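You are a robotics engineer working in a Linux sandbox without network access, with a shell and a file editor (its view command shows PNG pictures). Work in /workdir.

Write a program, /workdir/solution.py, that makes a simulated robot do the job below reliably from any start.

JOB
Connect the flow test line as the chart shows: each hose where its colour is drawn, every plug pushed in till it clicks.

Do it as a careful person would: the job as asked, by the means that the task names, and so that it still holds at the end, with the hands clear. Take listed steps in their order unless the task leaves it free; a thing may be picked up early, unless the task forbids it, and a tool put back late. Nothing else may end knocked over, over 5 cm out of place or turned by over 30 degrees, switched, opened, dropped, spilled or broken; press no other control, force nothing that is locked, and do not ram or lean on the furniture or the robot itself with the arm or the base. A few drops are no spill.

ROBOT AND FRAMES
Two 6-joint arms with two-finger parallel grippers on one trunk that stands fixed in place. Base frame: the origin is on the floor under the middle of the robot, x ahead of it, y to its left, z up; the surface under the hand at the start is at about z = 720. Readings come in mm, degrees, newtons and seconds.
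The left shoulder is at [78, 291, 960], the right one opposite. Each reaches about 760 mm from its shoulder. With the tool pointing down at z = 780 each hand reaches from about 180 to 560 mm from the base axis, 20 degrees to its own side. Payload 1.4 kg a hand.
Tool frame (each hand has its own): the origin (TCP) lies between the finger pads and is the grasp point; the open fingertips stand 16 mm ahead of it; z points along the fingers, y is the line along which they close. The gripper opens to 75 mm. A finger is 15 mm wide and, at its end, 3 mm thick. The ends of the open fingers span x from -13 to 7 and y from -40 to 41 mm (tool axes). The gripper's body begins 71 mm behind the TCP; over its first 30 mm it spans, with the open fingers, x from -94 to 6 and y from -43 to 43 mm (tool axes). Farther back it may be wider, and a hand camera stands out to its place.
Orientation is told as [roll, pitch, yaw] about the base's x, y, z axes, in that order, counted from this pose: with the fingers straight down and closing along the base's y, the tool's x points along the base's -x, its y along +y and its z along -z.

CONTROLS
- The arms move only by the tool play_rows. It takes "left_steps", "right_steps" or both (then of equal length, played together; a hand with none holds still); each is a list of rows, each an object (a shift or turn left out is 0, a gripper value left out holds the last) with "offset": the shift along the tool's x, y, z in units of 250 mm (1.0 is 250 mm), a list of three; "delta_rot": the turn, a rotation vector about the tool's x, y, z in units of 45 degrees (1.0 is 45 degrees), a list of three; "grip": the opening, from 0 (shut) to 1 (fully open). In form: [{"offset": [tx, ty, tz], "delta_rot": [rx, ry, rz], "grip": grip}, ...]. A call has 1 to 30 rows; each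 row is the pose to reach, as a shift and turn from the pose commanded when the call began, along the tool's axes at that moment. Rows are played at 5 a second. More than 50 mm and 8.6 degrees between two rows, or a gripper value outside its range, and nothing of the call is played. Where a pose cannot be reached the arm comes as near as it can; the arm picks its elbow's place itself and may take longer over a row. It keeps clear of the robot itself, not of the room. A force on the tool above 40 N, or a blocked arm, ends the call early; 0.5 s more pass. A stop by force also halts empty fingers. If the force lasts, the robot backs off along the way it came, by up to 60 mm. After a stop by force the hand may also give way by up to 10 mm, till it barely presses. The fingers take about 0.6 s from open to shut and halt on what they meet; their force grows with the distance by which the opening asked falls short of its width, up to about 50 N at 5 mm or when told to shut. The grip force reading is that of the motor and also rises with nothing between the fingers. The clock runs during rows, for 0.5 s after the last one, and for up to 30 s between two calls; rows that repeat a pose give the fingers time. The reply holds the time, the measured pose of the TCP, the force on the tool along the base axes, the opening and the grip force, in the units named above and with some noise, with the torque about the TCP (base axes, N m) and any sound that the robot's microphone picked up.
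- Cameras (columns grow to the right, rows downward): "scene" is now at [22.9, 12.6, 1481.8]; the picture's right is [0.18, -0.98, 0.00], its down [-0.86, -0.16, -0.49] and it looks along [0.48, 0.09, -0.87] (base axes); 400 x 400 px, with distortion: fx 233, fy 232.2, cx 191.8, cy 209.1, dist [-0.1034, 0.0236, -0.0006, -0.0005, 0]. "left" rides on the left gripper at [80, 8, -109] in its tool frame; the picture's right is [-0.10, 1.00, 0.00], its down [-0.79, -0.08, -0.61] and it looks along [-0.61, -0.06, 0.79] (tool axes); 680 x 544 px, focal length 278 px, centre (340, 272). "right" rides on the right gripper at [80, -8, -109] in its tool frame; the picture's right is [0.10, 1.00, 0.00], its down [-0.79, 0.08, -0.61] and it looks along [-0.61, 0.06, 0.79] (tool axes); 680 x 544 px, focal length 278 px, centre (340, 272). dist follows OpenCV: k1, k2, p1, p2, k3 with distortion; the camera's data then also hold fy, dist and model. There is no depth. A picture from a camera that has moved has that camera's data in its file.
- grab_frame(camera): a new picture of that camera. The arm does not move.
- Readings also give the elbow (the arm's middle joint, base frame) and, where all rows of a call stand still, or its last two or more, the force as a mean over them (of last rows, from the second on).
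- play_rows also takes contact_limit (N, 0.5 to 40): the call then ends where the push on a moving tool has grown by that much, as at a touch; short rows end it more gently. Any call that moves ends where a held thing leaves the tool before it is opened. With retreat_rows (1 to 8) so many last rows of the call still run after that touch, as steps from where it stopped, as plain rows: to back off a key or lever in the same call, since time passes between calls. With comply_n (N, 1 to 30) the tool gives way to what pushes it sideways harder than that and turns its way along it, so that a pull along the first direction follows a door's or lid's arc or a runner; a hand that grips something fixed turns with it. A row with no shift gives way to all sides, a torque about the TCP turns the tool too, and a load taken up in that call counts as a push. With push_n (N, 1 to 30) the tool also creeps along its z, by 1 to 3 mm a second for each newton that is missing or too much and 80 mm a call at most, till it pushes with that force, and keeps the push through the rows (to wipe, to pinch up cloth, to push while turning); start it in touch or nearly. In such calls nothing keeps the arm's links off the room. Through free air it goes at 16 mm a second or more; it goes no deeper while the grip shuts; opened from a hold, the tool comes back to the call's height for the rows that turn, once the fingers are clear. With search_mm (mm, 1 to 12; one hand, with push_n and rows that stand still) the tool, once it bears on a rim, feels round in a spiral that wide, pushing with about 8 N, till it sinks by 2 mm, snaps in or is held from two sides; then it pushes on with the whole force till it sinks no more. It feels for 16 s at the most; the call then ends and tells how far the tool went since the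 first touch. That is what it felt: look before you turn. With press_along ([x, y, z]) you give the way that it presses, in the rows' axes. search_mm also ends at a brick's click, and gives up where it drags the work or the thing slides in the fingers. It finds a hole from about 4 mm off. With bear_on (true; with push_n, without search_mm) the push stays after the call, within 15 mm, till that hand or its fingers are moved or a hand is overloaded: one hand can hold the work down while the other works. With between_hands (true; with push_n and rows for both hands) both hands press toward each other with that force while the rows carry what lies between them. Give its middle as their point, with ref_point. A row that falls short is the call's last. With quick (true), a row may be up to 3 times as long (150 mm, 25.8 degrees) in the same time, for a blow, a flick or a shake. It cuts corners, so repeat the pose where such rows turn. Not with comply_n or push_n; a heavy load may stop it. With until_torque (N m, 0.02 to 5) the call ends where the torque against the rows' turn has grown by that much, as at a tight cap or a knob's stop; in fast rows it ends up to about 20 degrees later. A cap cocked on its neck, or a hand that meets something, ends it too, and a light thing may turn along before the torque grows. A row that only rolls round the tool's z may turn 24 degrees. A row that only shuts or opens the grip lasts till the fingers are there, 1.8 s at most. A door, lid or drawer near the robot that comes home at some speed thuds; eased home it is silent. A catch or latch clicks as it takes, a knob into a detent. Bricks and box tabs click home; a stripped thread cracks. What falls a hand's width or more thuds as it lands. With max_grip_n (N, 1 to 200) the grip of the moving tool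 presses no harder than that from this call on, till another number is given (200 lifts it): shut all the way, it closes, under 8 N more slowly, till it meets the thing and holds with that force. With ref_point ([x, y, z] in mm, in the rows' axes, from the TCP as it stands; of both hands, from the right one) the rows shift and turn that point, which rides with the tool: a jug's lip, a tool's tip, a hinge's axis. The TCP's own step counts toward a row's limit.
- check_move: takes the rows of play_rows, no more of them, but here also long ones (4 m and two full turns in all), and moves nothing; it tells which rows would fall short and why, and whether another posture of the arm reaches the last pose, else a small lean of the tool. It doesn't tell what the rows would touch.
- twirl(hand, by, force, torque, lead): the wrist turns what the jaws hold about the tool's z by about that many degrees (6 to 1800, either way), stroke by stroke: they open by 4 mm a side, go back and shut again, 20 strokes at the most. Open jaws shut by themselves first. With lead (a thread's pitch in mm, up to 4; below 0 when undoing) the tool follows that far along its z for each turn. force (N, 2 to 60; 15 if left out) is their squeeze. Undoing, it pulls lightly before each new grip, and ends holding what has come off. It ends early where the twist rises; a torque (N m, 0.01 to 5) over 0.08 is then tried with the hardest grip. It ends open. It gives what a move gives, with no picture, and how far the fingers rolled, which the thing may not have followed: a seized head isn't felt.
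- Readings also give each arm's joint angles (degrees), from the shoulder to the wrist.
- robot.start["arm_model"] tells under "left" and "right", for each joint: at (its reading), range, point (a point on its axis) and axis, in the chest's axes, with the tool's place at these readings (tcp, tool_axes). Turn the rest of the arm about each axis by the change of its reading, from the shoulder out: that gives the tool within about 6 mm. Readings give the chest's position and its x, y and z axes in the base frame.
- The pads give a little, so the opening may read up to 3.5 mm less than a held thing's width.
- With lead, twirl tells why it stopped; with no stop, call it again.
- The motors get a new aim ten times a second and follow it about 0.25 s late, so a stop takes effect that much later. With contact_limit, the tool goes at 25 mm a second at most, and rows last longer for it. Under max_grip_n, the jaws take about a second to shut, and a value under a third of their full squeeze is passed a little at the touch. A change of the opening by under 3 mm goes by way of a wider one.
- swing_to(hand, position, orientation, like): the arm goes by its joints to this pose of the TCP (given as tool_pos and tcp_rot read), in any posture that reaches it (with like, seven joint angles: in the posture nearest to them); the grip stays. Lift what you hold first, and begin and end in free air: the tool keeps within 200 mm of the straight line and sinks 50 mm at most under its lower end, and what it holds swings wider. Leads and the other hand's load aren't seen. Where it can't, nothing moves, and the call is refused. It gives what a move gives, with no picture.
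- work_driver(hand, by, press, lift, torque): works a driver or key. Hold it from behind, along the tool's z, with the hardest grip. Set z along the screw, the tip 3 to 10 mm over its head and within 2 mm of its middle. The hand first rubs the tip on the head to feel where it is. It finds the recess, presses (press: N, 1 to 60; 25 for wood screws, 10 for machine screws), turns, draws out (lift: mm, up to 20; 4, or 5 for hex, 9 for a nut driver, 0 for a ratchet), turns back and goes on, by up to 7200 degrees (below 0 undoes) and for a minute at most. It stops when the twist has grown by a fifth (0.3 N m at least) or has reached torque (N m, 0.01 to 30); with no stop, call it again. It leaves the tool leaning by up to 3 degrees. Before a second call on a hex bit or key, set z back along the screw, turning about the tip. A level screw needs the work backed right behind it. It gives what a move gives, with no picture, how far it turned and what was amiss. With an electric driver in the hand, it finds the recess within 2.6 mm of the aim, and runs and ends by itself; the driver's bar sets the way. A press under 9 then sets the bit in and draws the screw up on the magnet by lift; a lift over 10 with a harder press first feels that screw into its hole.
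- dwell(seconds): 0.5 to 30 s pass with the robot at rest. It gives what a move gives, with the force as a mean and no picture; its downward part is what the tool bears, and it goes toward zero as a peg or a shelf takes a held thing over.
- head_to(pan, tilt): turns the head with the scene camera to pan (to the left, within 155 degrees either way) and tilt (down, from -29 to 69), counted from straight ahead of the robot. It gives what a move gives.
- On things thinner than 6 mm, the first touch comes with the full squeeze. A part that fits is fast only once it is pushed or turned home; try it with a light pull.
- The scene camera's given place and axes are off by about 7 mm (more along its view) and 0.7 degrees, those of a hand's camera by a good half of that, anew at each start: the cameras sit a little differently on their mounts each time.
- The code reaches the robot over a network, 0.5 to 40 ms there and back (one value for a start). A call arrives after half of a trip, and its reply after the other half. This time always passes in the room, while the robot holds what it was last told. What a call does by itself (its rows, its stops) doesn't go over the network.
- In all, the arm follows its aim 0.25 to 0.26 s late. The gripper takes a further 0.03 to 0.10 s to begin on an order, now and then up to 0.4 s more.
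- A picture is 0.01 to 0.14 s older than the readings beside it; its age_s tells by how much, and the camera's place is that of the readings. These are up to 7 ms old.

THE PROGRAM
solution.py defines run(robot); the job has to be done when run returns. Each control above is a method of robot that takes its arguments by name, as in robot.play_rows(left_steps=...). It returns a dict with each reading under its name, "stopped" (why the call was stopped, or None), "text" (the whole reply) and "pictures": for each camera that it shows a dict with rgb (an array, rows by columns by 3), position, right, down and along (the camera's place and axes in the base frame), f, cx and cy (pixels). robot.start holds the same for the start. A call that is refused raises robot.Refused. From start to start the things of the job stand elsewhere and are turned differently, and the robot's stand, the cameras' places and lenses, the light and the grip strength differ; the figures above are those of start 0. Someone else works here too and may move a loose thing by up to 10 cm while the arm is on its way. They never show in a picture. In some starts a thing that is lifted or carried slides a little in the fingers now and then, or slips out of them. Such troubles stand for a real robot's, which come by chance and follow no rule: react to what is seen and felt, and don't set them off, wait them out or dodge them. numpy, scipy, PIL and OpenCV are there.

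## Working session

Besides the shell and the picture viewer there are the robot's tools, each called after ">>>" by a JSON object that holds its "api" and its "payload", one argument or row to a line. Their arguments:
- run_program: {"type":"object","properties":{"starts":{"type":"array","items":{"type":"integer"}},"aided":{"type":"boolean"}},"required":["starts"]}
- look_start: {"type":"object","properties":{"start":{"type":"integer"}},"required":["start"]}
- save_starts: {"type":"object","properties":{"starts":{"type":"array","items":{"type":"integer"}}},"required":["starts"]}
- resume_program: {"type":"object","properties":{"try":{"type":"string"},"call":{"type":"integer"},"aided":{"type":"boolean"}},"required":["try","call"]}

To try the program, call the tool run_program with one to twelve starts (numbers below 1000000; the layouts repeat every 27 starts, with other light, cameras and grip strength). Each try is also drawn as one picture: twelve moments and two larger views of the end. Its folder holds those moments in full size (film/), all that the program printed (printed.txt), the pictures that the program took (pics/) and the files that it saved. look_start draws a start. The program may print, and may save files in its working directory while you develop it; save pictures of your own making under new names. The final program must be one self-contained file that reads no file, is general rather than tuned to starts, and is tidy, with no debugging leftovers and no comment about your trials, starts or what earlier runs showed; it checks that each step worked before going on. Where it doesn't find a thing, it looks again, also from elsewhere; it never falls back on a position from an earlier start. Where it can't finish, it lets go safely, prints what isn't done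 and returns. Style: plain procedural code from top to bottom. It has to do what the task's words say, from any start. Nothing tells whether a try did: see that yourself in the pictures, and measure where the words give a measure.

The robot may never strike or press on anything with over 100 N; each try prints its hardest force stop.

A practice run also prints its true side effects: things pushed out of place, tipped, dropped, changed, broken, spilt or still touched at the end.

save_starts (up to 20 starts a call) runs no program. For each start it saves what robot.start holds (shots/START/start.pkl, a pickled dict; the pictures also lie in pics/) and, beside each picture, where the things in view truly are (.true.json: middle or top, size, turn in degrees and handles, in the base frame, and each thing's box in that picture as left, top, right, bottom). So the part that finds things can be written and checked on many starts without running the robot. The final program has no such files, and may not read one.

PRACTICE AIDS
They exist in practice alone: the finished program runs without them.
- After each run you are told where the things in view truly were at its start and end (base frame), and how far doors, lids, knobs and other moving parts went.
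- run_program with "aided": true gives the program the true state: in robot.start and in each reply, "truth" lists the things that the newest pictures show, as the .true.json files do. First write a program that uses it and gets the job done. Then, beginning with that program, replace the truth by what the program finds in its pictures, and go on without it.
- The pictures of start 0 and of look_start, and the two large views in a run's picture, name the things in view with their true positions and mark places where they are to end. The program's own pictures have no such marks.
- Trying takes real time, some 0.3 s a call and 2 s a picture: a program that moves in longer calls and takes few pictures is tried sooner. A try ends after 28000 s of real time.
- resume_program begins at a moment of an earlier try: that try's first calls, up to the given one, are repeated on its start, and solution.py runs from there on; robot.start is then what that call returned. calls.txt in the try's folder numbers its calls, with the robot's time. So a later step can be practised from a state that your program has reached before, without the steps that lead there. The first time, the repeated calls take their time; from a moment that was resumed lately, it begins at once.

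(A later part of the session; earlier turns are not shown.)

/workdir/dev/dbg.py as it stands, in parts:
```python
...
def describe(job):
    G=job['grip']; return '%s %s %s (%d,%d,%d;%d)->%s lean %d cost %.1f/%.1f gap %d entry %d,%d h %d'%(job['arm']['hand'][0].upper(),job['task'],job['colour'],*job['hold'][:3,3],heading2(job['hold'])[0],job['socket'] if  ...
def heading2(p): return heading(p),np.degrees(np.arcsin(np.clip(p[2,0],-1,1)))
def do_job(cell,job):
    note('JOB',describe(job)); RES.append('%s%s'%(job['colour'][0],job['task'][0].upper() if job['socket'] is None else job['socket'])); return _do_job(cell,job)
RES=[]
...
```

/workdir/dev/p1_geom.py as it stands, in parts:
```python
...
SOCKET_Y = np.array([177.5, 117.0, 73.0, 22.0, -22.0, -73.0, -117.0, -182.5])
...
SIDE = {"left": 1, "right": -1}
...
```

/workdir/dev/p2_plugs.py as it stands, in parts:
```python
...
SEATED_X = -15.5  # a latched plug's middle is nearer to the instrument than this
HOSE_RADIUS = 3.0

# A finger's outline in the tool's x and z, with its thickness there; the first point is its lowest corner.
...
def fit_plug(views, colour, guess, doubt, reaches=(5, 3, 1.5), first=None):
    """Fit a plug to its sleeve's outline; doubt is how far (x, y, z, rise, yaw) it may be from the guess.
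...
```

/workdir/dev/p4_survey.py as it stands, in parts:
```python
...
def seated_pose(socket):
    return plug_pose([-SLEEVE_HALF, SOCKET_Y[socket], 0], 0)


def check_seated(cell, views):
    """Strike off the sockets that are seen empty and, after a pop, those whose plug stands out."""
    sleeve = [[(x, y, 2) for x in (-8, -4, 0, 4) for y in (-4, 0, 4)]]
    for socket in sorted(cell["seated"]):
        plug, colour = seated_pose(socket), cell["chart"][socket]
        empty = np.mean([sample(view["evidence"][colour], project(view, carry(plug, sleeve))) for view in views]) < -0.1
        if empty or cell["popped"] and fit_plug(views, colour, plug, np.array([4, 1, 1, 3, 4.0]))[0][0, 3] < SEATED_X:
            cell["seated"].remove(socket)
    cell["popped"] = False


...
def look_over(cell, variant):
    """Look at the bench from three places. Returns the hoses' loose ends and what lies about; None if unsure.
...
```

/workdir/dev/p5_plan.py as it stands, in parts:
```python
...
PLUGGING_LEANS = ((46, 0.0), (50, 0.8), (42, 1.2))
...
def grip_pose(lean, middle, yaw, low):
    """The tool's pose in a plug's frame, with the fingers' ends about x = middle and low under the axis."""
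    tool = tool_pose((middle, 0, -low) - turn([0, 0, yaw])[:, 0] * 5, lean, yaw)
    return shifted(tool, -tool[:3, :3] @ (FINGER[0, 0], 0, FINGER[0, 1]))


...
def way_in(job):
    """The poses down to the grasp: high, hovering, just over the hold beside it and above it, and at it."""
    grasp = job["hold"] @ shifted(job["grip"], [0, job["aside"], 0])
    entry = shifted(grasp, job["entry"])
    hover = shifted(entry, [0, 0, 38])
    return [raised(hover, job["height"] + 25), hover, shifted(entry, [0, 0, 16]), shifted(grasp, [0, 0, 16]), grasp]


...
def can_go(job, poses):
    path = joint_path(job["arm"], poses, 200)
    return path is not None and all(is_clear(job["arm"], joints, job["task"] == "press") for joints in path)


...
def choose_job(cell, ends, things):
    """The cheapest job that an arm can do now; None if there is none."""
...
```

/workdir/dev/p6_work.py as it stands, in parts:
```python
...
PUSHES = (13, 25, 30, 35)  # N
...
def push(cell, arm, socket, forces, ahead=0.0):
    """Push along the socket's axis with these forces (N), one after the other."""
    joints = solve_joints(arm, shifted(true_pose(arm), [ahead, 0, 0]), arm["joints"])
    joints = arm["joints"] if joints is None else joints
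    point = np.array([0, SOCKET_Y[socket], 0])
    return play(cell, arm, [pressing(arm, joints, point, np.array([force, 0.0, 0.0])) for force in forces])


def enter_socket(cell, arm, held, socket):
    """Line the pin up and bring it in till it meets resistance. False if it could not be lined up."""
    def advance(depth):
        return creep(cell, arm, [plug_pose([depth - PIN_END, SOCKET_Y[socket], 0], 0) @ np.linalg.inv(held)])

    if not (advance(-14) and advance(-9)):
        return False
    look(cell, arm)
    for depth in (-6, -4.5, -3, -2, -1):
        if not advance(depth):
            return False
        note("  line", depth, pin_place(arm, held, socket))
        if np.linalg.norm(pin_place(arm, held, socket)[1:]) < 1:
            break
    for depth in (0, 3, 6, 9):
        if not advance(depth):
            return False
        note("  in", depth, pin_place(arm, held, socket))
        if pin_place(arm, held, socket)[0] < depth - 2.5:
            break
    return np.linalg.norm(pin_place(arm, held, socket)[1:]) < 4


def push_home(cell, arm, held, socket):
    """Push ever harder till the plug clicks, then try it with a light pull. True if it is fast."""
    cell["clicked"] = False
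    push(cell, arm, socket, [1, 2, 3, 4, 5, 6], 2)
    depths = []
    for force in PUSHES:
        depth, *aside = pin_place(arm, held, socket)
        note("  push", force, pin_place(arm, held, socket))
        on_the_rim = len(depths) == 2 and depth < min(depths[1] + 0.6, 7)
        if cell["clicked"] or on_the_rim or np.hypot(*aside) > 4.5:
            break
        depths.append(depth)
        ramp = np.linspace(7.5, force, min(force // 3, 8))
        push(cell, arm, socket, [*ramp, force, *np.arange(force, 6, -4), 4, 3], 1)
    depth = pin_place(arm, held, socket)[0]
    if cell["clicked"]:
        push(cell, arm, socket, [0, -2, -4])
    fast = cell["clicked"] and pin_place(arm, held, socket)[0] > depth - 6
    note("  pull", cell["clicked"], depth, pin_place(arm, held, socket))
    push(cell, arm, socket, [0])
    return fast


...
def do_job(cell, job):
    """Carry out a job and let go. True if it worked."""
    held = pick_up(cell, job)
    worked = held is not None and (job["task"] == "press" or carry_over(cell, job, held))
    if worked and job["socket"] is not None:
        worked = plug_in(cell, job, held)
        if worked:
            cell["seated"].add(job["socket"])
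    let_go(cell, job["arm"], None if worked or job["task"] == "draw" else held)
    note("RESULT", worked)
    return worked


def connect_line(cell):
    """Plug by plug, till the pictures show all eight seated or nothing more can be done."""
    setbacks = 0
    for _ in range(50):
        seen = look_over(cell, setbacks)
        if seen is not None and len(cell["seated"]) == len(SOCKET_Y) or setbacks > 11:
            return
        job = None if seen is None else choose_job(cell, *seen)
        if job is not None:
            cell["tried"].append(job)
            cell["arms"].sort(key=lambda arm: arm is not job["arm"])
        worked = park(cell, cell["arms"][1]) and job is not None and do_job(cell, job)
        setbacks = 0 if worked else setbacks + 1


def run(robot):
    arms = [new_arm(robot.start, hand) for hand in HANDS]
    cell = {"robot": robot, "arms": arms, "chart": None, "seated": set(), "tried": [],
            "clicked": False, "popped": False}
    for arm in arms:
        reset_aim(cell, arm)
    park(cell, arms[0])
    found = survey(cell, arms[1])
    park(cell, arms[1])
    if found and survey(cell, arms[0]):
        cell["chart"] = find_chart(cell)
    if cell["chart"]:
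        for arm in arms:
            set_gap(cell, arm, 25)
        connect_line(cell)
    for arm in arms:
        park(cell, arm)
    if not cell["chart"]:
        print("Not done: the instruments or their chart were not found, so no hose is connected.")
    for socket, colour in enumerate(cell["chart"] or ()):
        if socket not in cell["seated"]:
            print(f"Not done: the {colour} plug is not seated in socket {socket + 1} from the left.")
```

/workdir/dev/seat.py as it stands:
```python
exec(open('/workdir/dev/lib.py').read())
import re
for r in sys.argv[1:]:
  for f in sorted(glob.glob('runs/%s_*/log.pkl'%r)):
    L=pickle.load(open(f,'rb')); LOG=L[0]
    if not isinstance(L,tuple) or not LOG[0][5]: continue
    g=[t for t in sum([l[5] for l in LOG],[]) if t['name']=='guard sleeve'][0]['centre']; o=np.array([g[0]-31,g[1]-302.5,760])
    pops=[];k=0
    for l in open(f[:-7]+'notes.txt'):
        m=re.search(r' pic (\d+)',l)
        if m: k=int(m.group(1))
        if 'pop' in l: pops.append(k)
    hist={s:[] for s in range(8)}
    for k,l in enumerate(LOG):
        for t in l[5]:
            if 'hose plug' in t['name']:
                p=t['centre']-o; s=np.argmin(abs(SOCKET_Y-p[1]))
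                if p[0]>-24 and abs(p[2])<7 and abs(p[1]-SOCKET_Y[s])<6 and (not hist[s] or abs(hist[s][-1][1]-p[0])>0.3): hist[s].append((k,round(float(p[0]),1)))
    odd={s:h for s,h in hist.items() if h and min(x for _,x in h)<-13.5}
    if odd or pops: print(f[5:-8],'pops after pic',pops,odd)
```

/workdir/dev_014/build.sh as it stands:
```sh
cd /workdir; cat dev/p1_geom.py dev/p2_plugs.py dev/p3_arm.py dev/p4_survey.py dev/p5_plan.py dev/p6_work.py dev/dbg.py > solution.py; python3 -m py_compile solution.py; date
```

```bash
cd /workdir && mkdir -p dev/v021 && cp dev/p?_*.py dev/v021/ && python3 - <<'E'
def sub(p,a,b):
    s=open('dev/'+p).read(); assert s.count(a)==1,(p,a); open('dev/'+p,'w').write(s.replace(a,b))
sub('p2_plugs.py','HOSE_RADIUS = 3.0\n','FLUSH_X = -13.3  # and that of a plug that is fully home is nearer than this\nHOSE_RADIUS = 3.0\n')
sub('p4_survey.py','''    """Strike off the sockets that are seen empty and, after a pop, those whose plug stands out."""
    sleeve = [[(x, y, 2) for x in (-8, -4, 0, 4) for y in (-4, 0, 4)]]
''','''    """Strike off the sockets whose plug is gone or has come loose, and note those whose plug stands a little proud."""
    sleeve = [[(x, y, 2) for x in (-8, -4, 0, 4) for y in (-4, 0, 4)]]
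    cell["proud"] = set()
''')
sub('p4_survey.py','''        if empty or cell["popped"] and fit_plug(views, colour, plug, np.array([4, 1, 1, 3, 4.0]))[0][0, 3] < SEATED_X:
            cell["seated"].remove(socket)
''','''        x = fit_plug(views, colour, plug, np.array([4, 1, 0.3, 1.5, 4]))[0][0, 3]
        if empty or x < SEATED_X and (cell["popped"] or socket in cell["pressed again"]):
            cell["seated"].remove(socket)
            cell["pressed again"].discard(socket)
        elif x < FLUSH_X:
            cell["proud"].add(socket)
''')
open('dev/p5_plan.py','a').write('''

def choose_press(cell):
    """The job of pressing home a plug that a tug on its hose has left proud; None if there is none."""
    for socket in sorted(cell["proud"] - cell["pressed again"]):
        plug, tries = seated_pose(socket), sum(job["task"] == "press" for job in cell["tried"][-3:]
                                               if job["socket"] == socket)
        arms = sorted(cell["arms"], key=lambda arm: SIDE[arm["hand"]] * (arm["error"][1] - SOCKET_Y[socket]))
        for (lean, _), arm in itertools.product(PLUGGING_LEANS[tries:], arms):
            job = {"task": "press", "socket": socket, "colour": cell["chart"][socket], "plug": plug, "hold": plug,
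                   "grip": grip_pose(lean, -2, 0, 5), "gap": 26, "aside": 0, "entry": (-10, 0, 0), "height": 60,
                   "arm": arm}
            if can_go(job, way_in(job)):
                return job
    return None
''')
sub('p5_plan.py','''        plug, tries = seated_pose(socket), sum(job["task"] == "press" for job in cell["tried"][-3:]
                                               if job["socket"] == socket)
''','''        plug = seated_pose(socket)
        tries = sum(job["task"] == "press" and job["socket"] == socket for job in cell["tried"])
''')
sub('p6_work.py','''def enter_socket(''','''def stroke(force):
    """The forces of one push, which swells to this force and eases off again."""
    return [*np.linspace(7.5, force, min(force // 3, 8)), force, *np.arange(force, 6, -4), 4, 3]


def enter_socket(''')
sub('p6_work.py','''        ramp = np.linspace(7.5, force, min(force // 3, 8))
        push(cell, arm, socket, [*ramp, force, *np.arange(force, 6, -4), 4, 3], 1)
''','''        push(cell, arm, socket, stroke(force), 1)
''')
sub('p6_work.py','''    if worked and job["socket"] is not None:
        worked = plug_in''','''    if worked and job["socket"] in cell["seated"]:
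        worked = push(cell, job["arm"], job["socket"], [2, 4, *stroke(PUSHES[1]), 0], 1)
        if worked:
            cell["pressed again"].add(job["socket"])
    elif worked and job["socket"] is not None:
        worked = plug_in''')
sub('p6_work.py','''    """Plug by plug, till the pictures show all eight seated or nothing more can be done."""
    setbacks = 0
    for _ in range(50):
        seen = look_over(cell, setbacks)
        if seen is not None and len(cell["seated"]) == len(SOCKET_Y) or setbacks > 11:
            return
        job = None if seen is None else choose_job(cell, *seen)
''','''    """Plug by plug, till the pictures show all eight fully home or nothing more can be done."""
    setbacks = 0
    for _ in range(60):
        seen = look_over(cell, setbacks)
        connected = seen is not None and len(cell["seated"]) == len(SOCKET_Y)
        job = None
        if seen is not None:
            job = choose_press(cell) if connected else choose_job(cell, *seen)
        if connected and job is None or setbacks > 11:
            return
''')
sub('p6_work.py','''"seated": set(), "tried": [],
            "clicked": False, "popped": False}''','''"seated": set(), "proud": set(), "pressed again": set(),
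            "tried": [], "clicked": False, "popped": False}''')
sub('dbg.py',"job['cost'],job['total']","job.get('cost',0),job.get('total',0)")
sub('dbg.py',"if job['socket'] is None else job['socket']))","if job['socket'] is None else str(job['socket'])+'P'*(job['task']=='press')))")
E
bash dev/build.sh; awk 'length>120' dev/p?_*.py
```

```text
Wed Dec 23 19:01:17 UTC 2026
```

>>> {"api": "run_program", "payload": {
  "starts": [5403,5406,205,38,48,44,41,5400],
  "aided": true
}}

```text
start 5403: the program ran to its end; ended at 421 s after 331 calls; force stops 0; side effects: none; picture: runs/023_start5403/film.png
truly, at the start (base frame, mm): red hose middle [324.0, 39.0, 724.0]; red hose plug middle [425.0, 64.0, 727.0], turned -92.0 degrees; red hose plug middle [423.0, 8.0, 727.0], turned -92.0 degrees; yellow hose middle [276.0, -219.0, 724.0]; yellow hose plug middle [368.0, -169.0, 727.0], turned -77.0 degrees; yellow hose plug middle [380.0, -224.0, 727.0], turned -77.0 degrees; blue hose middle [274.0, 164.0, 724.0]; blue hose plug middle [378.0, 158.0, 727.0], turned -109.0 degrees; blue hose plug middle [360.0, 105.0, 727.0], turned -109.0 degrees; green hose middle [275.0, -59.0, 724.0]; green hose plug middle [374.0, -26.0, 727.0], turned -87.0 degrees; green hose plug middle [378.0, -81.0, 727.0], turned -87.0 degrees; valve knob middle [295.0, 265.0, 730.0], turned -90.0 degrees; rotameter head middle [385.0, 290.0, 737.0], turned -90.0 degrees; guard sleeve middle [495.0, 280.0, 785.0], turned -90.0 degrees; poppet middle [475.0, -385.0, 731.0], turned -90.0 degrees
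truly, at the end (base frame, mm): red hose middle [357.0, 72.0, 746.0]; red hose plug middle [451.0, 154.0, 759.0], turned -88.0 degrees; red hose plug middle [452.0, -1.0, 759.0], turned -91.0 degrees; yellow hose middle [373.0, 21.0, 745.0]; yellow hose plug middle [452.0, -44.0, 760.0], turned -92.0 degrees; yellow hose plug middle [452.0, 93.0, 760.0], turned -89.0 degrees; blue hose middle [364.0, -10.0, 760.0]; blue hose plug middle [451.0, -95.0, 760.0], turned -93.0 degrees; blue hose plug middle [452.0, 50.0, 760.0], turned -90.0 degrees; green hose middle [360.0, -176.0, 747.0]; green hose plug middle [451.0, -205.0, 761.0], turned -91.0 degrees; green hose plug middle [452.0, -140.0, 760.0], turned -90.0 degrees; seal hood middle [295.0, 420.0, 730.0], turned -90.0 degrees; float rest middle [300.0, 495.0, 732.0], turned -90.0 degrees; rotameter head middle [385.0, 290.0, 737.0], turned -90.0 degrees; rotameter foot middle [410.0, 496.0, 745.0], turned -90.0 degrees
r3 r0 y4 y1 g6 g7 b2 b5 b2P b5P

start 5406: the program ran to its end; ended at 566 s after 426 calls; force stops 0; side effects: none; picture: runs/023_start5406/film.png
truly, at the start (base frame, mm): red hose middle [319.0, 47.0, 724.0]; red hose plug middle [405.0, 107.0, 727.0], turned -71.0 degrees; red hose plug middle [423.0, 55.0, 727.0], turned -71.0 degrees; yellow hose middle [232.0, -92.0, 724.0]; yellow hose plug middle [323.0, -42.0, 728.0], turned -77.0 degrees; yellow hose plug middle [336.0, -97.0, 727.0], turned -77.0 degrees; blue hose middle [251.0, 236.0, 724.0]; blue hose plug middle [353.0, 211.0, 727.0], turned -119.0 degrees; blue hose plug middle [326.0, 162.0, 727.0], turned -119.0 degrees; green hose middle [301.0, -69.0, 726.0]; green hose plug middle [393.0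, -36.0, 727.0], turned -80.0 degrees; green hose plug middle [403.0, -91.0, 727.0], turned -79.0 degrees; valve knob middle [295.0, 315.0, 730.0], turned -90.0 degrees; rotameter head middle [385.0, 340.0, 737.0], turned -90.0 degrees; guard sleeve middle [495.0, 330.0, 785.0], turned -90.0 degrees; poppet middle [475.0, -335.0, 731.0], turned -90.0 degrees
truly, at the end (base frame, mm): red hose middle [358.0, 123.0, 745.0]; red hose plug middle [451.0, 204.0, 759.0], turned -89.0 degrees; red hose plug middle [452.0, 49.0, 760.0], turned -90.0 degrees; yellow hose middle [373.0, 70.0, 745.0]; yellow hose plug middle [452.0, 5.0, 760.0], turned -91.0 degrees; yellow hose plug middle [451.0, 143.0, 760.0], turned -86.0 degrees; blue hose middle [363.0, 39.0, 758.0]; blue hose plug middle [451.0, -46.0, 760.0], turned -92.0 degrees; blue hose plug middle [452.0, 100.0, 760.0], turned -90.0 degrees; green hose middle [364.0, -113.0, 749.0]; green hose plug middle [452.0, -155.0, 760.0], turned -91.0 degrees; green hose plug middle [451.0, -91.0, 759.0], turned -88.0 degrees; rotameter head middle [385.0, 340.0, 737.0], turned -90.0 degrees; seal hood middle [295.0, 470.0, 730.0], turned -90.0 degrees; valve knob middle [295.0, 315.0, 730.0], turned -90.0 degrees; guard sleeve middle [495.0, 330.0, 785.0], turned -90.0 degrees
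r3 r0 g6 g7 yL y4 yD yD y1 bL b2 b5 r0P b5P r3P b2P

start 205: the program ran to its end; ended at 1315 s after 941 calls; force stops 0; side effects: none; picture: runs/023_start205/film.png
truly, at the start (base frame, mm): red hose middle [245.0, 133.0, 726.0]; red hose plug middle [346.0, 144.0, 728.0], turned -101.0 degrees; red hose plug middle [343.0, 104.0, 728.0], turned -92.0 degrees; yellow hose middle [309.0, -101.0, 724.0]; yellow hose plug middle [405.0, -60.0, 727.0], turned -82.0 degrees; yellow hose plug middle [413.0, -116.0, 727.0], turned -82.0 degrees; blue hose middle [267.0, 209.0, 724.0]; blue hose plug middle [363.0, 250.0, 727.0], turned -82.0 degrees; blue hose plug middle [370.0, 195.0, 727.0], turned -82.0 degrees; green hose middle [304.0, 105.0, 724.0]; green hose plug middle [411.0, 92.0, 727.0], turned -113.0 degrees; green hose plug middle [382.0, 36.0, 727.0], turned -113.0 degrees; valve knob middle [295.0, 365.0, 730.0], turned -90.0 degrees; rotameter head middle [385.0, 390.0, 737.0], turned -90.0 degrees; guard sleeve middle [495.0, 380.0, 785.0], turned -90.0 degrees; poppet middle [475.0, -285.0, 731.0], turned -90.0 degrees
truly, at the end (base frame, mm): red hose middle [417.0, 172.0, 741.0]; red hose plug middle [452.0, 99.0, 759.0], turned -89.0 degrees; red hose plug middle [451.0, 255.0, 760.0], turned -92.0 degrees; yellow hose middle [379.0, 143.0, 744.0]; yellow hose plug middle [451.0, 194.0, 760.0], turned -91.0 degrees; yellow hose plug middle [452.0, 56.0, 760.0], turned 88.0 degrees; blue hose middle [374.0, 77.0, 746.0]; blue hose plug middle [452.0, 4.0, 760.0], turned -90.0 degrees; blue hose plug middle [451.0, 149.0, 759.0], turned -86.0 degrees; green hose middle [356.0, -53.0, 744.0]; green hose plug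 middle [451.0, -41.0, 760.0], turned -86.0 degrees; green hose plug middle [451.0, -105.0, 759.0], turned -89.0 degrees; rotameter head middle [385.0, 390.0, 737.0], turned -90.0 degrees; valve knob middle [295.0, 365.0, 730.0], turned -90.0 degrees; seal hood middle [295.0, 520.0, 730.0], turned -90.0 degrees; guard sleeve middle [495.0, 380.0, 785.0], turned -90.0 degrees
g6 g7! gD g7 b2 b5 r0 r3! r3~~ y4 y1! yD! yD yD yD yL! yD yD yD yD yD yD y1! yD y1 <pop> y4P~ <pop>! y4 bD bD bD bD bD bD bL <left the tool> b5 b2P r3P y4P b5P g6P g7P

start 38: the program ran to its end; ended at 736 s after 550 calls; force stops 0; side effects: none; picture: runs/023_start38/film.png
truly, at the start (base frame, mm): red hose middle [264.0, 25.0, 724.0]; red hose plug middle [348.0, 87.0, 727.0], turned -69.0 degrees; red hose plug middle [368.0, 35.0, 727.0], turned -69.0 degrees; yellow hose middle [236.0, -140.0, 724.0]; yellow hose plug middle [325.0, -86.0, 728.0], turned -74.0 degrees; yellow hose plug middle [342.0, -141.0, 727.0], turned -76.0 degrees; blue hose middle [267.0, 157.0, 724.0]; blue hose plug middle [368.0, 184.0, 727.0], turned -91.0 degrees; blue hose plug middle [367.0, 128.0, 727.0], turned -91.0 degrees; green hose middle [320.0, -76.0, 724.0]; green hose plug middle [421.0, -51.0, 727.0], turned -92.0 degrees; green hose plug middle [419.0, -107.0, 727.0], turned -92.0 degrees; valve knob middle [295.0, 315.0, 730.0], turned -90.0 degrees; rotameter head middle [385.0, 340.0, 737.0], turned -90.0 degrees; guard sleeve middle [495.0, 330.0, 785.0], turned -90.0 degrees; poppet middle [475.0, -335.0, 731.0], turned -90.0 degrees
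truly, at the end (base frame, mm): red hose middle [358.0, 125.0, 743.0]; red hose plug middle [451.0, 204.0, 759.0], turned -88.0 degrees; red hose plug middle [452.0, 49.0, 760.0], turned -92.0 degrees; yellow hose middle [356.0, 77.0, 741.0]; yellow hose plug middle [451.0, 144.0, 759.0], turned -91.0 degrees; yellow hose plug middle [452.0, 5.0, 760.0], turned -91.0 degrees; blue hose middle [375.0, 31.0, 743.0]; blue hose plug middle [451.0, -45.0, 760.0], turned -94.0 degrees; blue hose plug middle [452.0, 100.0, 760.0], turned -89.0 degrees; green hose middle [360.0, -121.0, 745.0]; green hose plug middle [451.0, -154.0, 760.0], turned -94.0 degrees; green hose plug middle [451.0, -91.0, 759.0], turned -88.0 degrees; seal hood middle [295.0, 470.0, 730.0], turned -90.0 degrees; valve knob middle [295.0, 315.0, 730.0], turned -90.0 degrees; rotameter head middle [385.0, 340.0, 737.0], turned -90.0 degrees; float rest middle [300.0, 545.0, 732.0], turned -90.0 degrees
r3 r0 g6 g7 b2 b5 y4 yL y1! yD! yD! yD! yD! yD! yD yD y1 r0P y1P b2P r3P y4P b5P

start 48: the program ran to its end; ended at 549 s after 421 calls; force stops 0; side effects: none; picture: runs/023_start48/film.png
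truly, at the start (base frame, mm): red hose middle [292.0, -61.0, 724.0]; red hose plug middle [379.0, -2.0, 727.0], turned -72.0 degrees; red hose plug middle [396.0, -55.0, 727.0], turned -71.0 degrees; yellow hose middle [231.0, -277.0, 725.0]; yellow hose plug middle [301.0, -200.0, 727.0], turned -58.0 degrees; yellow hose plug middle [332.0, -248.0, 728.0], turned -60.0 degrees; blue hose middle [273.0, 86.0, 724.0]; blue hose plug middle [377.0, 102.0, 727.0], turned -97.0 degrees; blue hose plug middle [370.0, 47.0, 727.0], turned -97.0 degrees; green hose middle [323.0, -248.0, 724.0]; green hose plug middle [395.0, -172.0, 727.0], turned -59.0 degrees; green hose plug middle [424.0, -220.0, 727.0], turned -59.0 degrees; valve knob middle [295.0, 215.0, 730.0], turned -90.0 degrees; rotameter head middle [385.0, 240.0, 737.0], turned -90.0 degrees; guard sleeve middle [495.0, 230.0, 785.0], turned -90.0 degrees; poppet middle [475.0, -435.0, 731.0], turned -90.0 degrees
truly, at the end (base frame, mm): red hose middle [358.0, 24.0, 740.0]; red hose plug middle [451.0, 104.0, 759.0], turned -89.0 degrees; red hose plug middle [452.0, -51.0, 760.0], turned -90.0 degrees; yellow hose middle [363.0, -35.0, 759.0]; yellow hose plug middle [452.0, -95.0, 760.0], turned 89.0 degrees; yellow hose plug middle [452.0, 44.0, 760.0], turned -89.0 degrees; blue hose middle [373.0, -73.0, 745.0]; blue hose plug middle [452.0, -146.0, 760.0], turned -91.0 degrees; blue hose plug middle [451.0, -1.0, 760.0], turned -88.0 degrees; green hose middle [353.0, -224.0, 742.0]; green hose plug middle [451.0, -190.0, 759.0], turned -90.0 degrees; green hose plug middle [452.0, -255.0, 760.0], turned -90.0 degrees; seal hood middle [295.0, 370.0, 730.0], turned -90.0 degrees; float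 rest middle [300.0, 445.0, 732.0], turned -90.0 degrees; rotameter foot middle [410.0, 446.0, 745.0], turned -90.0 degrees; poppet middle [475.0, -435.0, 731.0], turned -90.0 degrees
r3 r0 b2 b5 g7 g6 yL y1 y4 b2P r0P r3P y4P b5P g6P

start 44: the program ran to its end; ended at 488 s after 377 calls; force stops 0; side effects: none; picture: runs/023_start44/film.png
truly, at the start (base frame, mm): red hose middle [344.0, 40.0, 724.0]; red hose plug middle [447.0, 49.0, 727.0], turned -97.0 degrees; red hose plug middle [440.0, 20.0, 727.0], turned -87.0 degrees; yellow hose middle [355.0, -153.0, 724.0]; yellow hose plug middle [460.0, -149.0, 727.0], turned -103.0 degrees; yellow hose plug middle [446.0, -204.0, 727.0], turned -103.0 degrees; blue hose middle [318.0, 127.0, 724.0]; blue hose plug middle [420.0, 149.0, 727.0], turned -94.0 degrees; blue hose plug middle [416.0, 93.0, 727.0], turned -94.0 degrees; green hose middle [360.0, -54.0, 724.0]; green hose plug middle [460.0, -55.0, 727.0], turned -108.0 degrees; green hose plug middle [455.0, -105.0, 727.0], turned -105.0 degrees; seal hood middle [345.0, 420.0, 730.0], turned -90.0 degrees; float rest middle [350.0, 495.0, 732.0], turned -90.0 degrees; rotameter foot middle [460.0, 496.0, 745.0], turned -90.0 degrees; valve knob middle [345.0, 265.0, 730.0], turned -90.0 degrees
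truly, at the end (base frame, mm): red hose middle [407.0, 72.0, 744.0]; red hose plug middle [501.0, 154.0, 759.0], turned -88.0 degrees; red hose plug middle [502.0, -1.0, 759.0], turned -91.0 degrees; yellow hose middle [421.0, 23.0, 744.0]; yellow hose plug middle [501.0, -43.0, 759.0], turned -97.0 degrees; yellow hose plug middle [502.0, 93.0, 760.0], turned -89.0 degrees; blue hose middle [414.0, -9.0, 758.0]; blue hose plug middle [501.0, -95.0, 760.0], turned -93.0 degrees; blue hose plug middle [502.0, 50.0, 760.0], turned -90.0 degrees; green hose middle [410.0, -176.0, 745.0]; green hose plug middle [502.0, -205.0, 760.0], turned -90.0 degrees; green hose plug middle [502.0, -140.0, 760.0], turned -89.0 degrees; seal hood middle [345.0, 420.0, 730.0], turned -90.0 degrees; valve knob middle [345.0, 265.0, 730.0], turned -90.0 degrees; rotameter head middle [435.0, 290.0, 737.0], turned -90.0 degrees; rotameter foot middle [460.0, 496.0, 745.0], turned -90.0 degrees
r0 r3~ y4 y1 g6 g7 b2 b5 y4P b2P r0P b5P

start 41: the program ran to its end; ended at 542 s after 424 calls; force stops 0; side effects: none; picture: runs/023_start41/film.png
truly, at the start (base frame, mm): red hose middle [336.0, 34.0, 724.0]; red hose plug middle [439.0, 50.0, 727.0], turned -97.0 degrees; red hose plug middle [433.0, -6.0, 727.0], turned -97.0 degrees; yellow hose middle [312.0, -224.0, 724.0]; yellow hose plug middle [403.0, -172.0, 727.0], turned -76.0 degrees; yellow hose plug middle [417.0, -227.0, 727.0], turned -76.0 degrees; blue hose middle [283.0, 121.0, 724.0]; blue hose plug middle [379.0, 161.0, 727.0], turned -83.0 degrees; blue hose plug middle [386.0, 105.0, 727.0], turned -83.0 degrees; green hose middle [338.0, -77.0, 724.0]; green hose plug middle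 [437.0, -45.0, 727.0], turned -88.0 degrees; green hose plug middle [440.0, -100.0, 727.0], turned -87.0 degrees; valve knob middle [345.0, 265.0, 730.0], turned -90.0 degrees; rotameter head middle [435.0, 290.0, 737.0], turned -90.0 degrees; guard sleeve middle [545.0, 280.0, 785.0], turned -90.0 degrees; poppet middle [525.0, -385.0, 731.0], turned -90.0 degrees
truly, at the end (base frame, mm): red hose middle [408.0, 78.0, 742.0]; red hose plug middle [501.0, 154.0, 759.0], turned -88.0 degrees; red hose plug middle [501.0, 0.0, 760.0], turned -92.0 degrees; yellow hose middle [406.0, 22.0, 742.0]; yellow hose plug middle [501.0, 94.0, 759.0], turned -90.0 degrees; yellow hose plug middle [502.0, -45.0, 760.0], turned -90.0 degrees; blue hose middle [406.0, -29.0, 742.0]; blue hose plug middle [501.0, 49.0, 759.0], turned -85.0 degrees; blue hose plug middle [501.0, -95.0, 760.0], turned -92.0 degrees; green hose middle [410.0, -176.0, 746.0]; green hose plug middle [502.0, -205.0, 760.0], turned -91.0 degrees; green hose plug middle [502.0, -140.0, 760.0], turned -90.0 degrees; seal hood middle [345.0, 420.0, 730.0], turned -90.0 degrees; valve knob middle [345.0, 265.0, 730.0], turned -90.0 degrees; rotameter head middle [435.0, 290.0, 737.0], turned -90.0 degrees; rotameter foot middle [460.0, 496.0, 745.0], turned -90.0 degrees
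g6 g7 r0 r3 b2 bD bD b5 y4 yD yD! yD! y1 b2P b5P

start 5400: the program ran to its end; ended at 543 s after 407 calls; force stops 0; side effects: none; picture: runs/023_start5400/film.png
truly, at the start (base frame, mm): red hose middle [320.0, 65.0, 727.0]; red hose plug middle [397.0, 124.0, 727.0], turned 136.0 degrees; red hose plug middle [413.0, 84.0, 729.0], turned 91.0 degrees; yellow hose middle [335.0, -124.0, 724.0]; yellow hose plug middle [419.0, -62.0, 727.0], turned -69.0 degrees; yellow hose plug middle [439.0, -115.0, 727.0], turned -69.0 degrees; blue hose middle [317.0, 229.0, 724.0]; blue hose plug middle [417.0, 268.0, 727.0], turned -80.0 degrees; blue hose plug middle [415.0, 220.0, 727.0], turned -78.0 degrees; green hose middle [324.0, -3.0, 724.0]; green hose plug middle [422.0, 33.0, 727.0], turned -85.0 degrees; green hose plug middle [427.0, -22.0, 727.0], turned -85.0 degrees; valve knob middle [345.0, 365.0, 730.0], turned -90.0 degrees; rotameter head middle [435.0, 390.0, 737.0], turned -90.0 degrees; guard sleeve middle [545.0, 380.0, 785.0], turned -90.0 degrees; poppet middle [525.0, -285.0, 731.0], turned -90.0 degrees
truly, at the end (base frame, mm): red hose middle [420.0, 178.0, 752.0]; red hose plug middle [502.0, 254.0, 760.0], turned 91.0 degrees; red hose plug middle [502.0, 99.0, 760.0], turned 89.0 degrees; yellow hose middle [421.0, 125.0, 744.0]; yellow hose plug middle [501.0, 57.0, 759.0], turned -96.0 degrees; yellow hose plug middle [502.0, 193.0, 760.0], turned -89.0 degrees; blue hose middle [433.0, 62.0, 750.0]; blue hose plug middle [502.0, 4.0, 760.0], turned -91.0 degrees; green hose middle [411.0, -81.0, 742.0]; green hose plug middle [501.0, -105.0, 759.0], turned -90.0 degrees; green hose plug middle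 [502.0, -41.0, 760.0], turned -89.0 degrees; valve knob middle [345.0, 365.0, 730.0], turned -90.0 degrees; rotameter head middle [435.0, 390.0, 737.0], turned -90.0 degrees; seal hood middle [345.0, 520.0, 730.0], turned -90.0 degrees; guard sleeve middle [545.0, 380.0, 785.0], turned -90.0 degrees; rotameter foot middle [460.0, 596.0, 745.0], turned -90.0 degrees
r3 rD r0 y4 y1 g6 g7 b2 b5 r0P b2P y4P b5P r3P
```

```bash
cd /workdir && python3 dev/seat2.py 023 | head -3; python3 dev/seat.py 023; grep -E 'SCENE|JOB|RESULT False|!!' runs/023_start205/notes.txt | grep -v snap | sed -n 18,100p | cut -c1-150; cat dev/ov.py
```

```text
-13.0 30 z,tilt [-0.53  1.73] fit mean [-13.3  -13.26 -13.23] sd [0.58 0.5  0.52] min [-14.49 -14.06 -14.02] max [-12.53 -12.54 -11.95]
-12.0 34 z,tilt [-0.09  0.38] fit mean [-13.21 -13.05 -12.8 ] sd [0.44 0.38 0.43] min [-14.14 -13.78 -13.6 ] max [-12.49 -12.43 -11.98]
0 [ 0.12 -0.07 -0.38] [0.33 0.35 0.32]
023_start205 pops after pic [128, 134] {4: [(69, -13.0), (121, -16.0), (142, -12.0)], 6: [(17, -13.0), (53, -14.0), (196, -13.0)]}
023_start38 pops after pic [] {0: [(23, -13.0), (45, -14.0), (99, -13.0)], 1: [(95, -14.0), (103, -13.0)]}
023_start41 pops after pic [] {2: [(43, -12.0), (67, -13.0), (79, -14.0), (85, -13.0)]}
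023_start44 pops after pic [] {4: [(31, -13.0), (47, -14.0), (65, -13.0)]}
  319 !! follow failed carry_over [-0.9 -0.   1.2  4.1  8.1 -1.9]
  325 RESULT False
  332 SCENE 8 call 250 seated (0, 2, 5, 6, 7) r(-222,-30,-29;-93,-27) y(-49,-177,-31;-12,-3) y(-51,-194,-31;9,2)
  337 JOB L connect red (-222,-30,-29;-93)->3 lean 46 cost 1.4/-6.6 gap 28 entry 0,0 h 38
  371 !! play_rows stopped in row 11 (left hand): the arm was blocked; the commanded pose is now the measured one
  374 !! play_rows stopped in row 11 (left hand): the arm was blocked; the commanded pose is now the measured one
  400 !! play_rows stopped in row 10 (left hand): the arm was blocked; the commanded pose is now the measured one
  438 SCENE 9 call 324 seated (0, 2, 3, 5, 6, 7) y(-52,-194,-31;7,-2) y(-49,-176,-31;-11,-1)
  441 JOB R connect yellow (-52,-194,-31;7)->4 lean 46 cost 4.8/6.1 gap 23 entry 2,-17 h 35
  483 SCENE 10 call 361 seated (0, 2, 3, 4, 5, 6, 7) y(-65,-90,-32;-45,-2)
  486 JOB L connect yellow (-65,-90,-32;-45)->1 lean 46 cost 6.3/-1.2 gap 28 entry -11,-39 h 65
  495 RESULT False
  503 SCENE 11 call 374 seated (0, 2, 3, 4, 5, 6, 7) y(-64,-90,-32;-46,-4)
  506 JOB L draw yellow (-161,-2,-36;-40)->(-176,27;-44) lean 15 cost 6.7/0.9 gap 28 entry -3,26 h 43
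  516 RESULT False
  523 SCENE 12 call 389 seated (0, 2, 3, 4, 5, 6, 7) y(-43,-85,-32;-38,1)
  526 JOB R draw yellow (-109,-37,-33;-34)->(-169,-52;-12) lean 0 cost 8.2/2.9 gap 28 entry -33,22 h 44 flip
  551 SCENE 13 call 406 seated (0, 2, 3, 4, 5, 6, 7) y(-37,-3,-29;3,-9)
  555 JOB L draw yellow (-155,-2,-23;-7)->(-200,-32;3) lean -15 cost 5.8/1.1 gap 28 entry 0,0 h 35
  571 SCENE 14 call 421 seated (0, 2, 3, 4, 5, 6, 7) y(-42,-7,-29;-2,-12)
  575 JOB L draw yellow (-161,0,-24;-8)->(-191,0;-7) lean -15 cost 8.2/3.8 gap 28 entry 0,0 h 35
  592 SCENE 15 call 436 seated (0, 2, 3, 4, 5, 6, 7) y(-44,-5,-29;0,-10)
  596 JOB L lay yellow (-44,-5,-29;0)->(-95,105;0) lean 35 cost 10.3/3.1 gap 28 entry -19,0 h 35
  606 RESULT False
  612 SCENE 16 call 452 seated (0, 2, 3, 4, 5, 6, 7) y(-40,-17,-30;-4,-9)
  616 JOB L draw yellow (-164,-5,-26;-11)->(-179,39;-27) lean 0 cost 8.0/3.7 gap 28 entry 0,0 h 35
  634 SCENE 17 call 468 seated (0, 2, 3, 4, 5, 6, 7) y(-43,-12,-29;-8,-10)
  638 JOB L draw yellow (-162,11,-22;-17)->(-192,11;-15) lean -15 cost 9.5/5.3 gap 28 entry 0,0 h 35
  655 SCENE 18 call 484 seated (0, 2, 3, 4, 5, 6, 7) y(-44,-12,-29;-8,-10)
  658 JOB R draw yellow (-154,8,-22;-12)->(-199,8;-9) lean 15 cost 11.1/6.4 gap 28 entry 0,0 h 35 flip
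  683 SCENE 19 call 501 seated (0, 2, 3, 4, 5, 6, 7) y(-45,-16,-29;-5,-6)
  686 JOB R draw yellow (-159,3,-25;-16)->(-189,-11;-8) lean 0 cost 12.7/9.0 gap 28 entry 0,0 h 64 flip
  701 !! play_rows right hand out of reach, approached as far as the arm can: row 2 (row 2: the arm would meet the robot's body; short by 16.0 mm and 
  702 !! follow failed let_go [ 0.5 -2.1 -1.2  2.6 -0.1  0.1]
  703 !! play_rows right hand out of reach, approached as far as the arm can: row 1 (row 1: the arm would meet the robot's body; short by 25.0 mm and 
  703 !! refused swing_to it found no way there; nothing moved
  703 !! follow failed travel [-22.3  15.3 -57.3  38.4   1.9 148.5]
  703 !! refused swing_to it found no way there; nothing moved
  713 SCENE 20 call 523 seated (0, 2, 3, 4, 5, 6, 7) y(-46,-23,-30;-9,-10)
  717 JOB L draw yellow (-155,2,-26;-15)->(-185,47;-29) lean 0 cost 11.4/7.1 gap 28 entry 0,0 h 62
  734 SCENE 21 call 539 seated (0, 2, 3, 4, 5, 6, 7) y(-48,-24,-29;-16,-10)
  738 JOB L draw yellow (-160,17,-23;-27)->(-190,32;-28) lean 0 cost 12.8/8.7 gap 28 entry 0,0 h 35
  756 SCENE 22 call 555 seated (0, 2, 3, 4, 5, 6, 7) y(-49,-25,-29;-16,-10)
  760 JOB L connect yellow (-49,-25,-29;-16)->1 lean 50 cost 10.7/2.9 gap 28 entry -5,-17 h 35
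  771 RESULT False
  778 SCENE 23 call 571 seated (0, 2, 3, 4, 5, 6, 7) y(-48,-38,-30;-28,-12)
  782 JOB L draw yellow (-150,19,-18;-36)->(-150,64;-51) lean 15 cost 7.7/3.6 gap 28 entry 0,0 h 38
  801 SCENE 24 call 588 seated (0, 2, 3, 4, 5, 6, 7) y(-48,-55,-30;-30,-7)
  804 JOB L connect yellow (-48,-55,-30;-30)->1 lean 50 cost 10.1/2.5 gap 28 entry -9,-15 h 54
  816 !! play_rows heard: pop
  848 SCENE 25 call 624 seated (0, 1, 2, 3, 6, 7) y(-17,-19,1;-4,1) b(-39,140,-25;58,-31)
  853 JOB L press yellow (-17,-19,1;-4)->4 lean 50 cost 3.4/-13.7 gap 28 entry 0,0 h 41
  879 !! play_rows heard: pop
  887 RESULT False
  894 SCENE 26 call 652 seated (0, 1, 2, 3, 6, 7) y(-111,-33,-27;-107,-35) b(-39,140,-24;54,-35)
  900 JOB L connect yellow (-111,-33,-27;-107)->4 lean 46 cost 1.5/-6.5 gap 28 entry 0,0 h 83
  943 SCENE 27 call 684 seated (0, 1, 2, 3, 4, 6, 7) b(-42,142,-26;64,-29)
  947 JOB L draw blue (-141,60,-30;34)->(-171,45;32) lean 15 cost 5.7/2.5 gap 28 entry 0,0 h 35
  965 SCENE 28 call 700 seated (0, 1, 2, 3, 4, 6, 7) b(-49,143,-26;66,-29)
  970 JOB L draw blue (-142,61,-29;31)->(-172,46;28) lean 0 cost 7.2/3.7 gap 28 entry 0,0 h 35
  987 SCENE 29 call 715 seated (0, 1, 2, 3, 4, 6, 7) b(-48,139,-27;65,-26)
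  991 JOB L draw blue (-140,61,-28;26)->(-170,46;23) lean -15 cost 9.0/5.4 gap 28 entry 0,0 h 35
 1009 SCENE 30 call 732 seated (0, 1, 2, 3, 4, 6, 7) b(-54,138,-27;68,-25)
 1014 JOB L draw blue (-140,57,-28;28)->(-155,12;36) lean 30 cost 9.5/6.0 gap 28 entry 0,0 h 35
 1033 SCENE 31 call 749 seated (0, 1, 2, 3, 4, 6, 7) b(-63,109,-26;70,-28)
 1037 JOB L draw blue (-103,48,-8;25)->(-148,33;11) lean 15 cost 5.6/1.0 gap 28 entry -7,16 h 35
 1054 SCENE 32 call 765 seated (0, 1, 2, 3, 4, 6, 7) b(-64,111,-27;73,-26)
 1058 JOB L draw blue (-73,73,-7;77)->(-148,163;-29) lean 15 cost 9.4/5.5 gap 19 entry -35,7 h 35
 1085 SCENE 33 call 781 seated (0, 1, 2, 3, 4, 6, 7) b(-117,161,-27;106,-31)
 1090 JOB L lay blue (-117,161,-27;106)->(-110,180;0) lean 15 cost 6.0/-1.6 gap 28 entry 0,0 h 85
 1110 !! play_rows stopped in row 3 (left hand): the held thing left the tool; the commanded pose is now the measured one
 1110 !! follow failed let_go [-0.1 -2.3 -0.8  3.2 -0.  -0.1]
 1117 SCENE 34 call 801 seated (0, 1, 2, 3, 4, 6, 7) b(-107,174,-27;70,-28)
 1121 JOB L connect blue (-107,174,-27;70)->5 lean 46 cost 0.6/-6.7 gap 28 entry 0,0 h 82
 1168 JOB L press blue (-12,73,0;0)->2 lean 46 cost 0.0/0.0 gap 26 entry -10,0 h 60
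 1192 JOB L press red (-12,22,0;0)->3 lean 46 cost 0.0/0.0 gap 26 entry -10,0 h 60
 1217 JOB L press yellow (-12,-22,0;0)->4 lean 50 cost 0.0/0.0 gap 26 entry -10,0 h 60
 1242 JOB L press blue (-12,-73,0;0)->5 lean 46 cost 0.0/0.0 gap 26 entry -10,0 h 60
 1266 JOB R press green (-12,-117,0;0)->6 lean 46 cost 0.0/0.0 gap 26 entry -10,0 h 60
 1289 JOB R press green (-12,-182,0;0)->7 lean 46 cost 0.0/0.0 gap 26 entry -10,0 h 60
exec(open('/workdir/dev/lib.py').read())
def flat(l,z=-20,s=1.0):
    v=dict(l[1]); y,x=np.meshgrid(np.arange(260,-260,-1/s),np.arange(40,-260,-1/s))
    return sample(img(l),project(v,np.stack([x,y,0*x+z],-1))).copy()
if __name__=='__main__':
    L,M,S,H=pickle.load(open('runs/%s/log.pkl'%sys.argv[1],'rb')); ims=[]
    for a in sys.argv[2:]:
        if a[0]=='p': i=int(a[1:]); im=cv2.resize(img(L[i])[::-1,::-1][140:,:],(520,309),interpolation=cv2.INTER_AREA)[9:].copy()
        else:
            n=pickle.loads(S[int(a.rstrip('lr'))])[0]; pair=sorted(L[n-2:n],key=lambda l:l[1]['camera'][1,3]); im=flat(pair[0 if a[-1]=='r' else 1])
        im=np.clip(im*(170/np.percentile(im,80)),0,255).astype(np.uint8); cv2.putText(im,a,(4,18),0,.6,(255,0,255),2); ims.append(im)
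    grid(ims,min(3,len(ims)) if len(ims)!=4 else 2)
```

```bash
cd /workdir && python3 dev/ov.py 023_start205 0 7 9 10 13 16 19 24 27; grep -E 'SCENE|JOB|RESULT False|!!' runs/023_start205/notes.txt | grep -v snap | sed -n 1,18p | cut -c1-230
```

```text
   39 SCENE 0 call 34 seated () r(-118,67,-32;-10,-3) r(-121,27,-32;-1,-2) y(-59,-136,-31;5,-2) y(-52,-192,-31;5,-3) g(-53,14,-32;-22,-1) g(-82,-40,-32;-23,0) b(-101,172,-32;9,-3) b(-94,117,-32;8,-2)
   44 JOB L connect green (-53,14,-32;-22)->6 lean 46 cost 0.2/0.8 gap 28 entry 0,0 h 53
   83 SCENE 1 call 67 seated (6,) r(-102,4,-32;39,-3) r(-129,57,-32;35,-3) y(-52,-192,-31;5,-3) y(-59,-137,-31;6,-2) g(-53,-121,-32;-6,-4) b(-94,117,-32;8,-2) b(-101,172,-32;9,-3)
   87 JOB R connect green (-53,-121,-32;-6)->7 lean 46 cost 5.1/-2.8 gap 23 entry -21,-15 h 35
   95 RESULT False
  101 SCENE 2 call 80 seated (6,) r(-93,8,-32;38,-3) r(-129,56,-32;37,-3) y(-52,-192,-31;4,-4) y(-56,-138,-31;3,-6) g(-40,-123,-32;-10,-3) b(-94,117,-32;8,-1) b(-101,172,-32;8,-1)
  106 JOB R draw green (-129,-103,-36;-15)->(-174,-103;-11) lean 0 cost 5.6/-0.9 gap 28 entry 0,0 h 62
  122 SCENE 3 call 95 seated (6,) r(-90,8,-32;40,-3) r(-129,56,-32;41,-1) y(-51,-194,-31;6,-2) y(-50,-176,-29;-11,-8) g(-70,-158,-32;-24,0) b(-94,117,-32;8,-1) b(-101,172,-32;8,-2)
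  126 JOB R connect green (-70,-158,-32;-24)->7 lean 46 cost 2.4/-5.7 gap 23 entry 0,0 h 83
  164 SCENE 4 call 128 seated (6, 7) r(-95,-40,-31;43,-4) r(-147,17,-32;51,-2) y(-49,-176,-31;-11,-1) y(-52,-194,-31;6,-3) b(-101,172,-32;9,-2) b(-94,117,-32;8,-1)
  169 JOB L connect blue (-94,117,-32;8)->2 lean 46 cost 0.1/-0.2 gap 28 entry 0,0 h 35
  205 SCENE 5 call 159 seated (2, 6, 7) r(-95,-40,-32;43,-3) r(-147,17,-32;51,-3) y(-48,-177,-31;-12,-1) y(-52,-194,-31;4,-6) b(-80,184,-32;42,-2)
  210 JOB L connect blue (-80,184,-32;42)->5 lean 46 cost 0.4/-6.9 gap 28 entry 0,0 h 43
  253 SCENE 6 call 196 seated (2, 5, 6, 7) r(-147,18,-32;52,-3) r(-94,-40,-32;42,-3) y(-48,-177,-31;-12,-2) y(-52,-194,-30;5,-7)
  257 JOB L connect red (-94,-40,-32;42)->0 lean 46 cost 1.3/1.9 gap 28 entry -26,0 h 44
  298 SCENE 7 call 228 seated (0, 2, 5, 6, 7) r(-173,-120,-32;-112,-3) y(-51,-194,-32;9,1) y(-49,-176,-31;-9,0)
  302 JOB L connect red (-173,-120,-32;-112)->3 lean 46 cost 2.0/-5.6 gap 23 entry 0,0 h 35
  319 !! follow failed carry_over [-0.9 -0.   1.2  4.1  8.1 -1.9]
```

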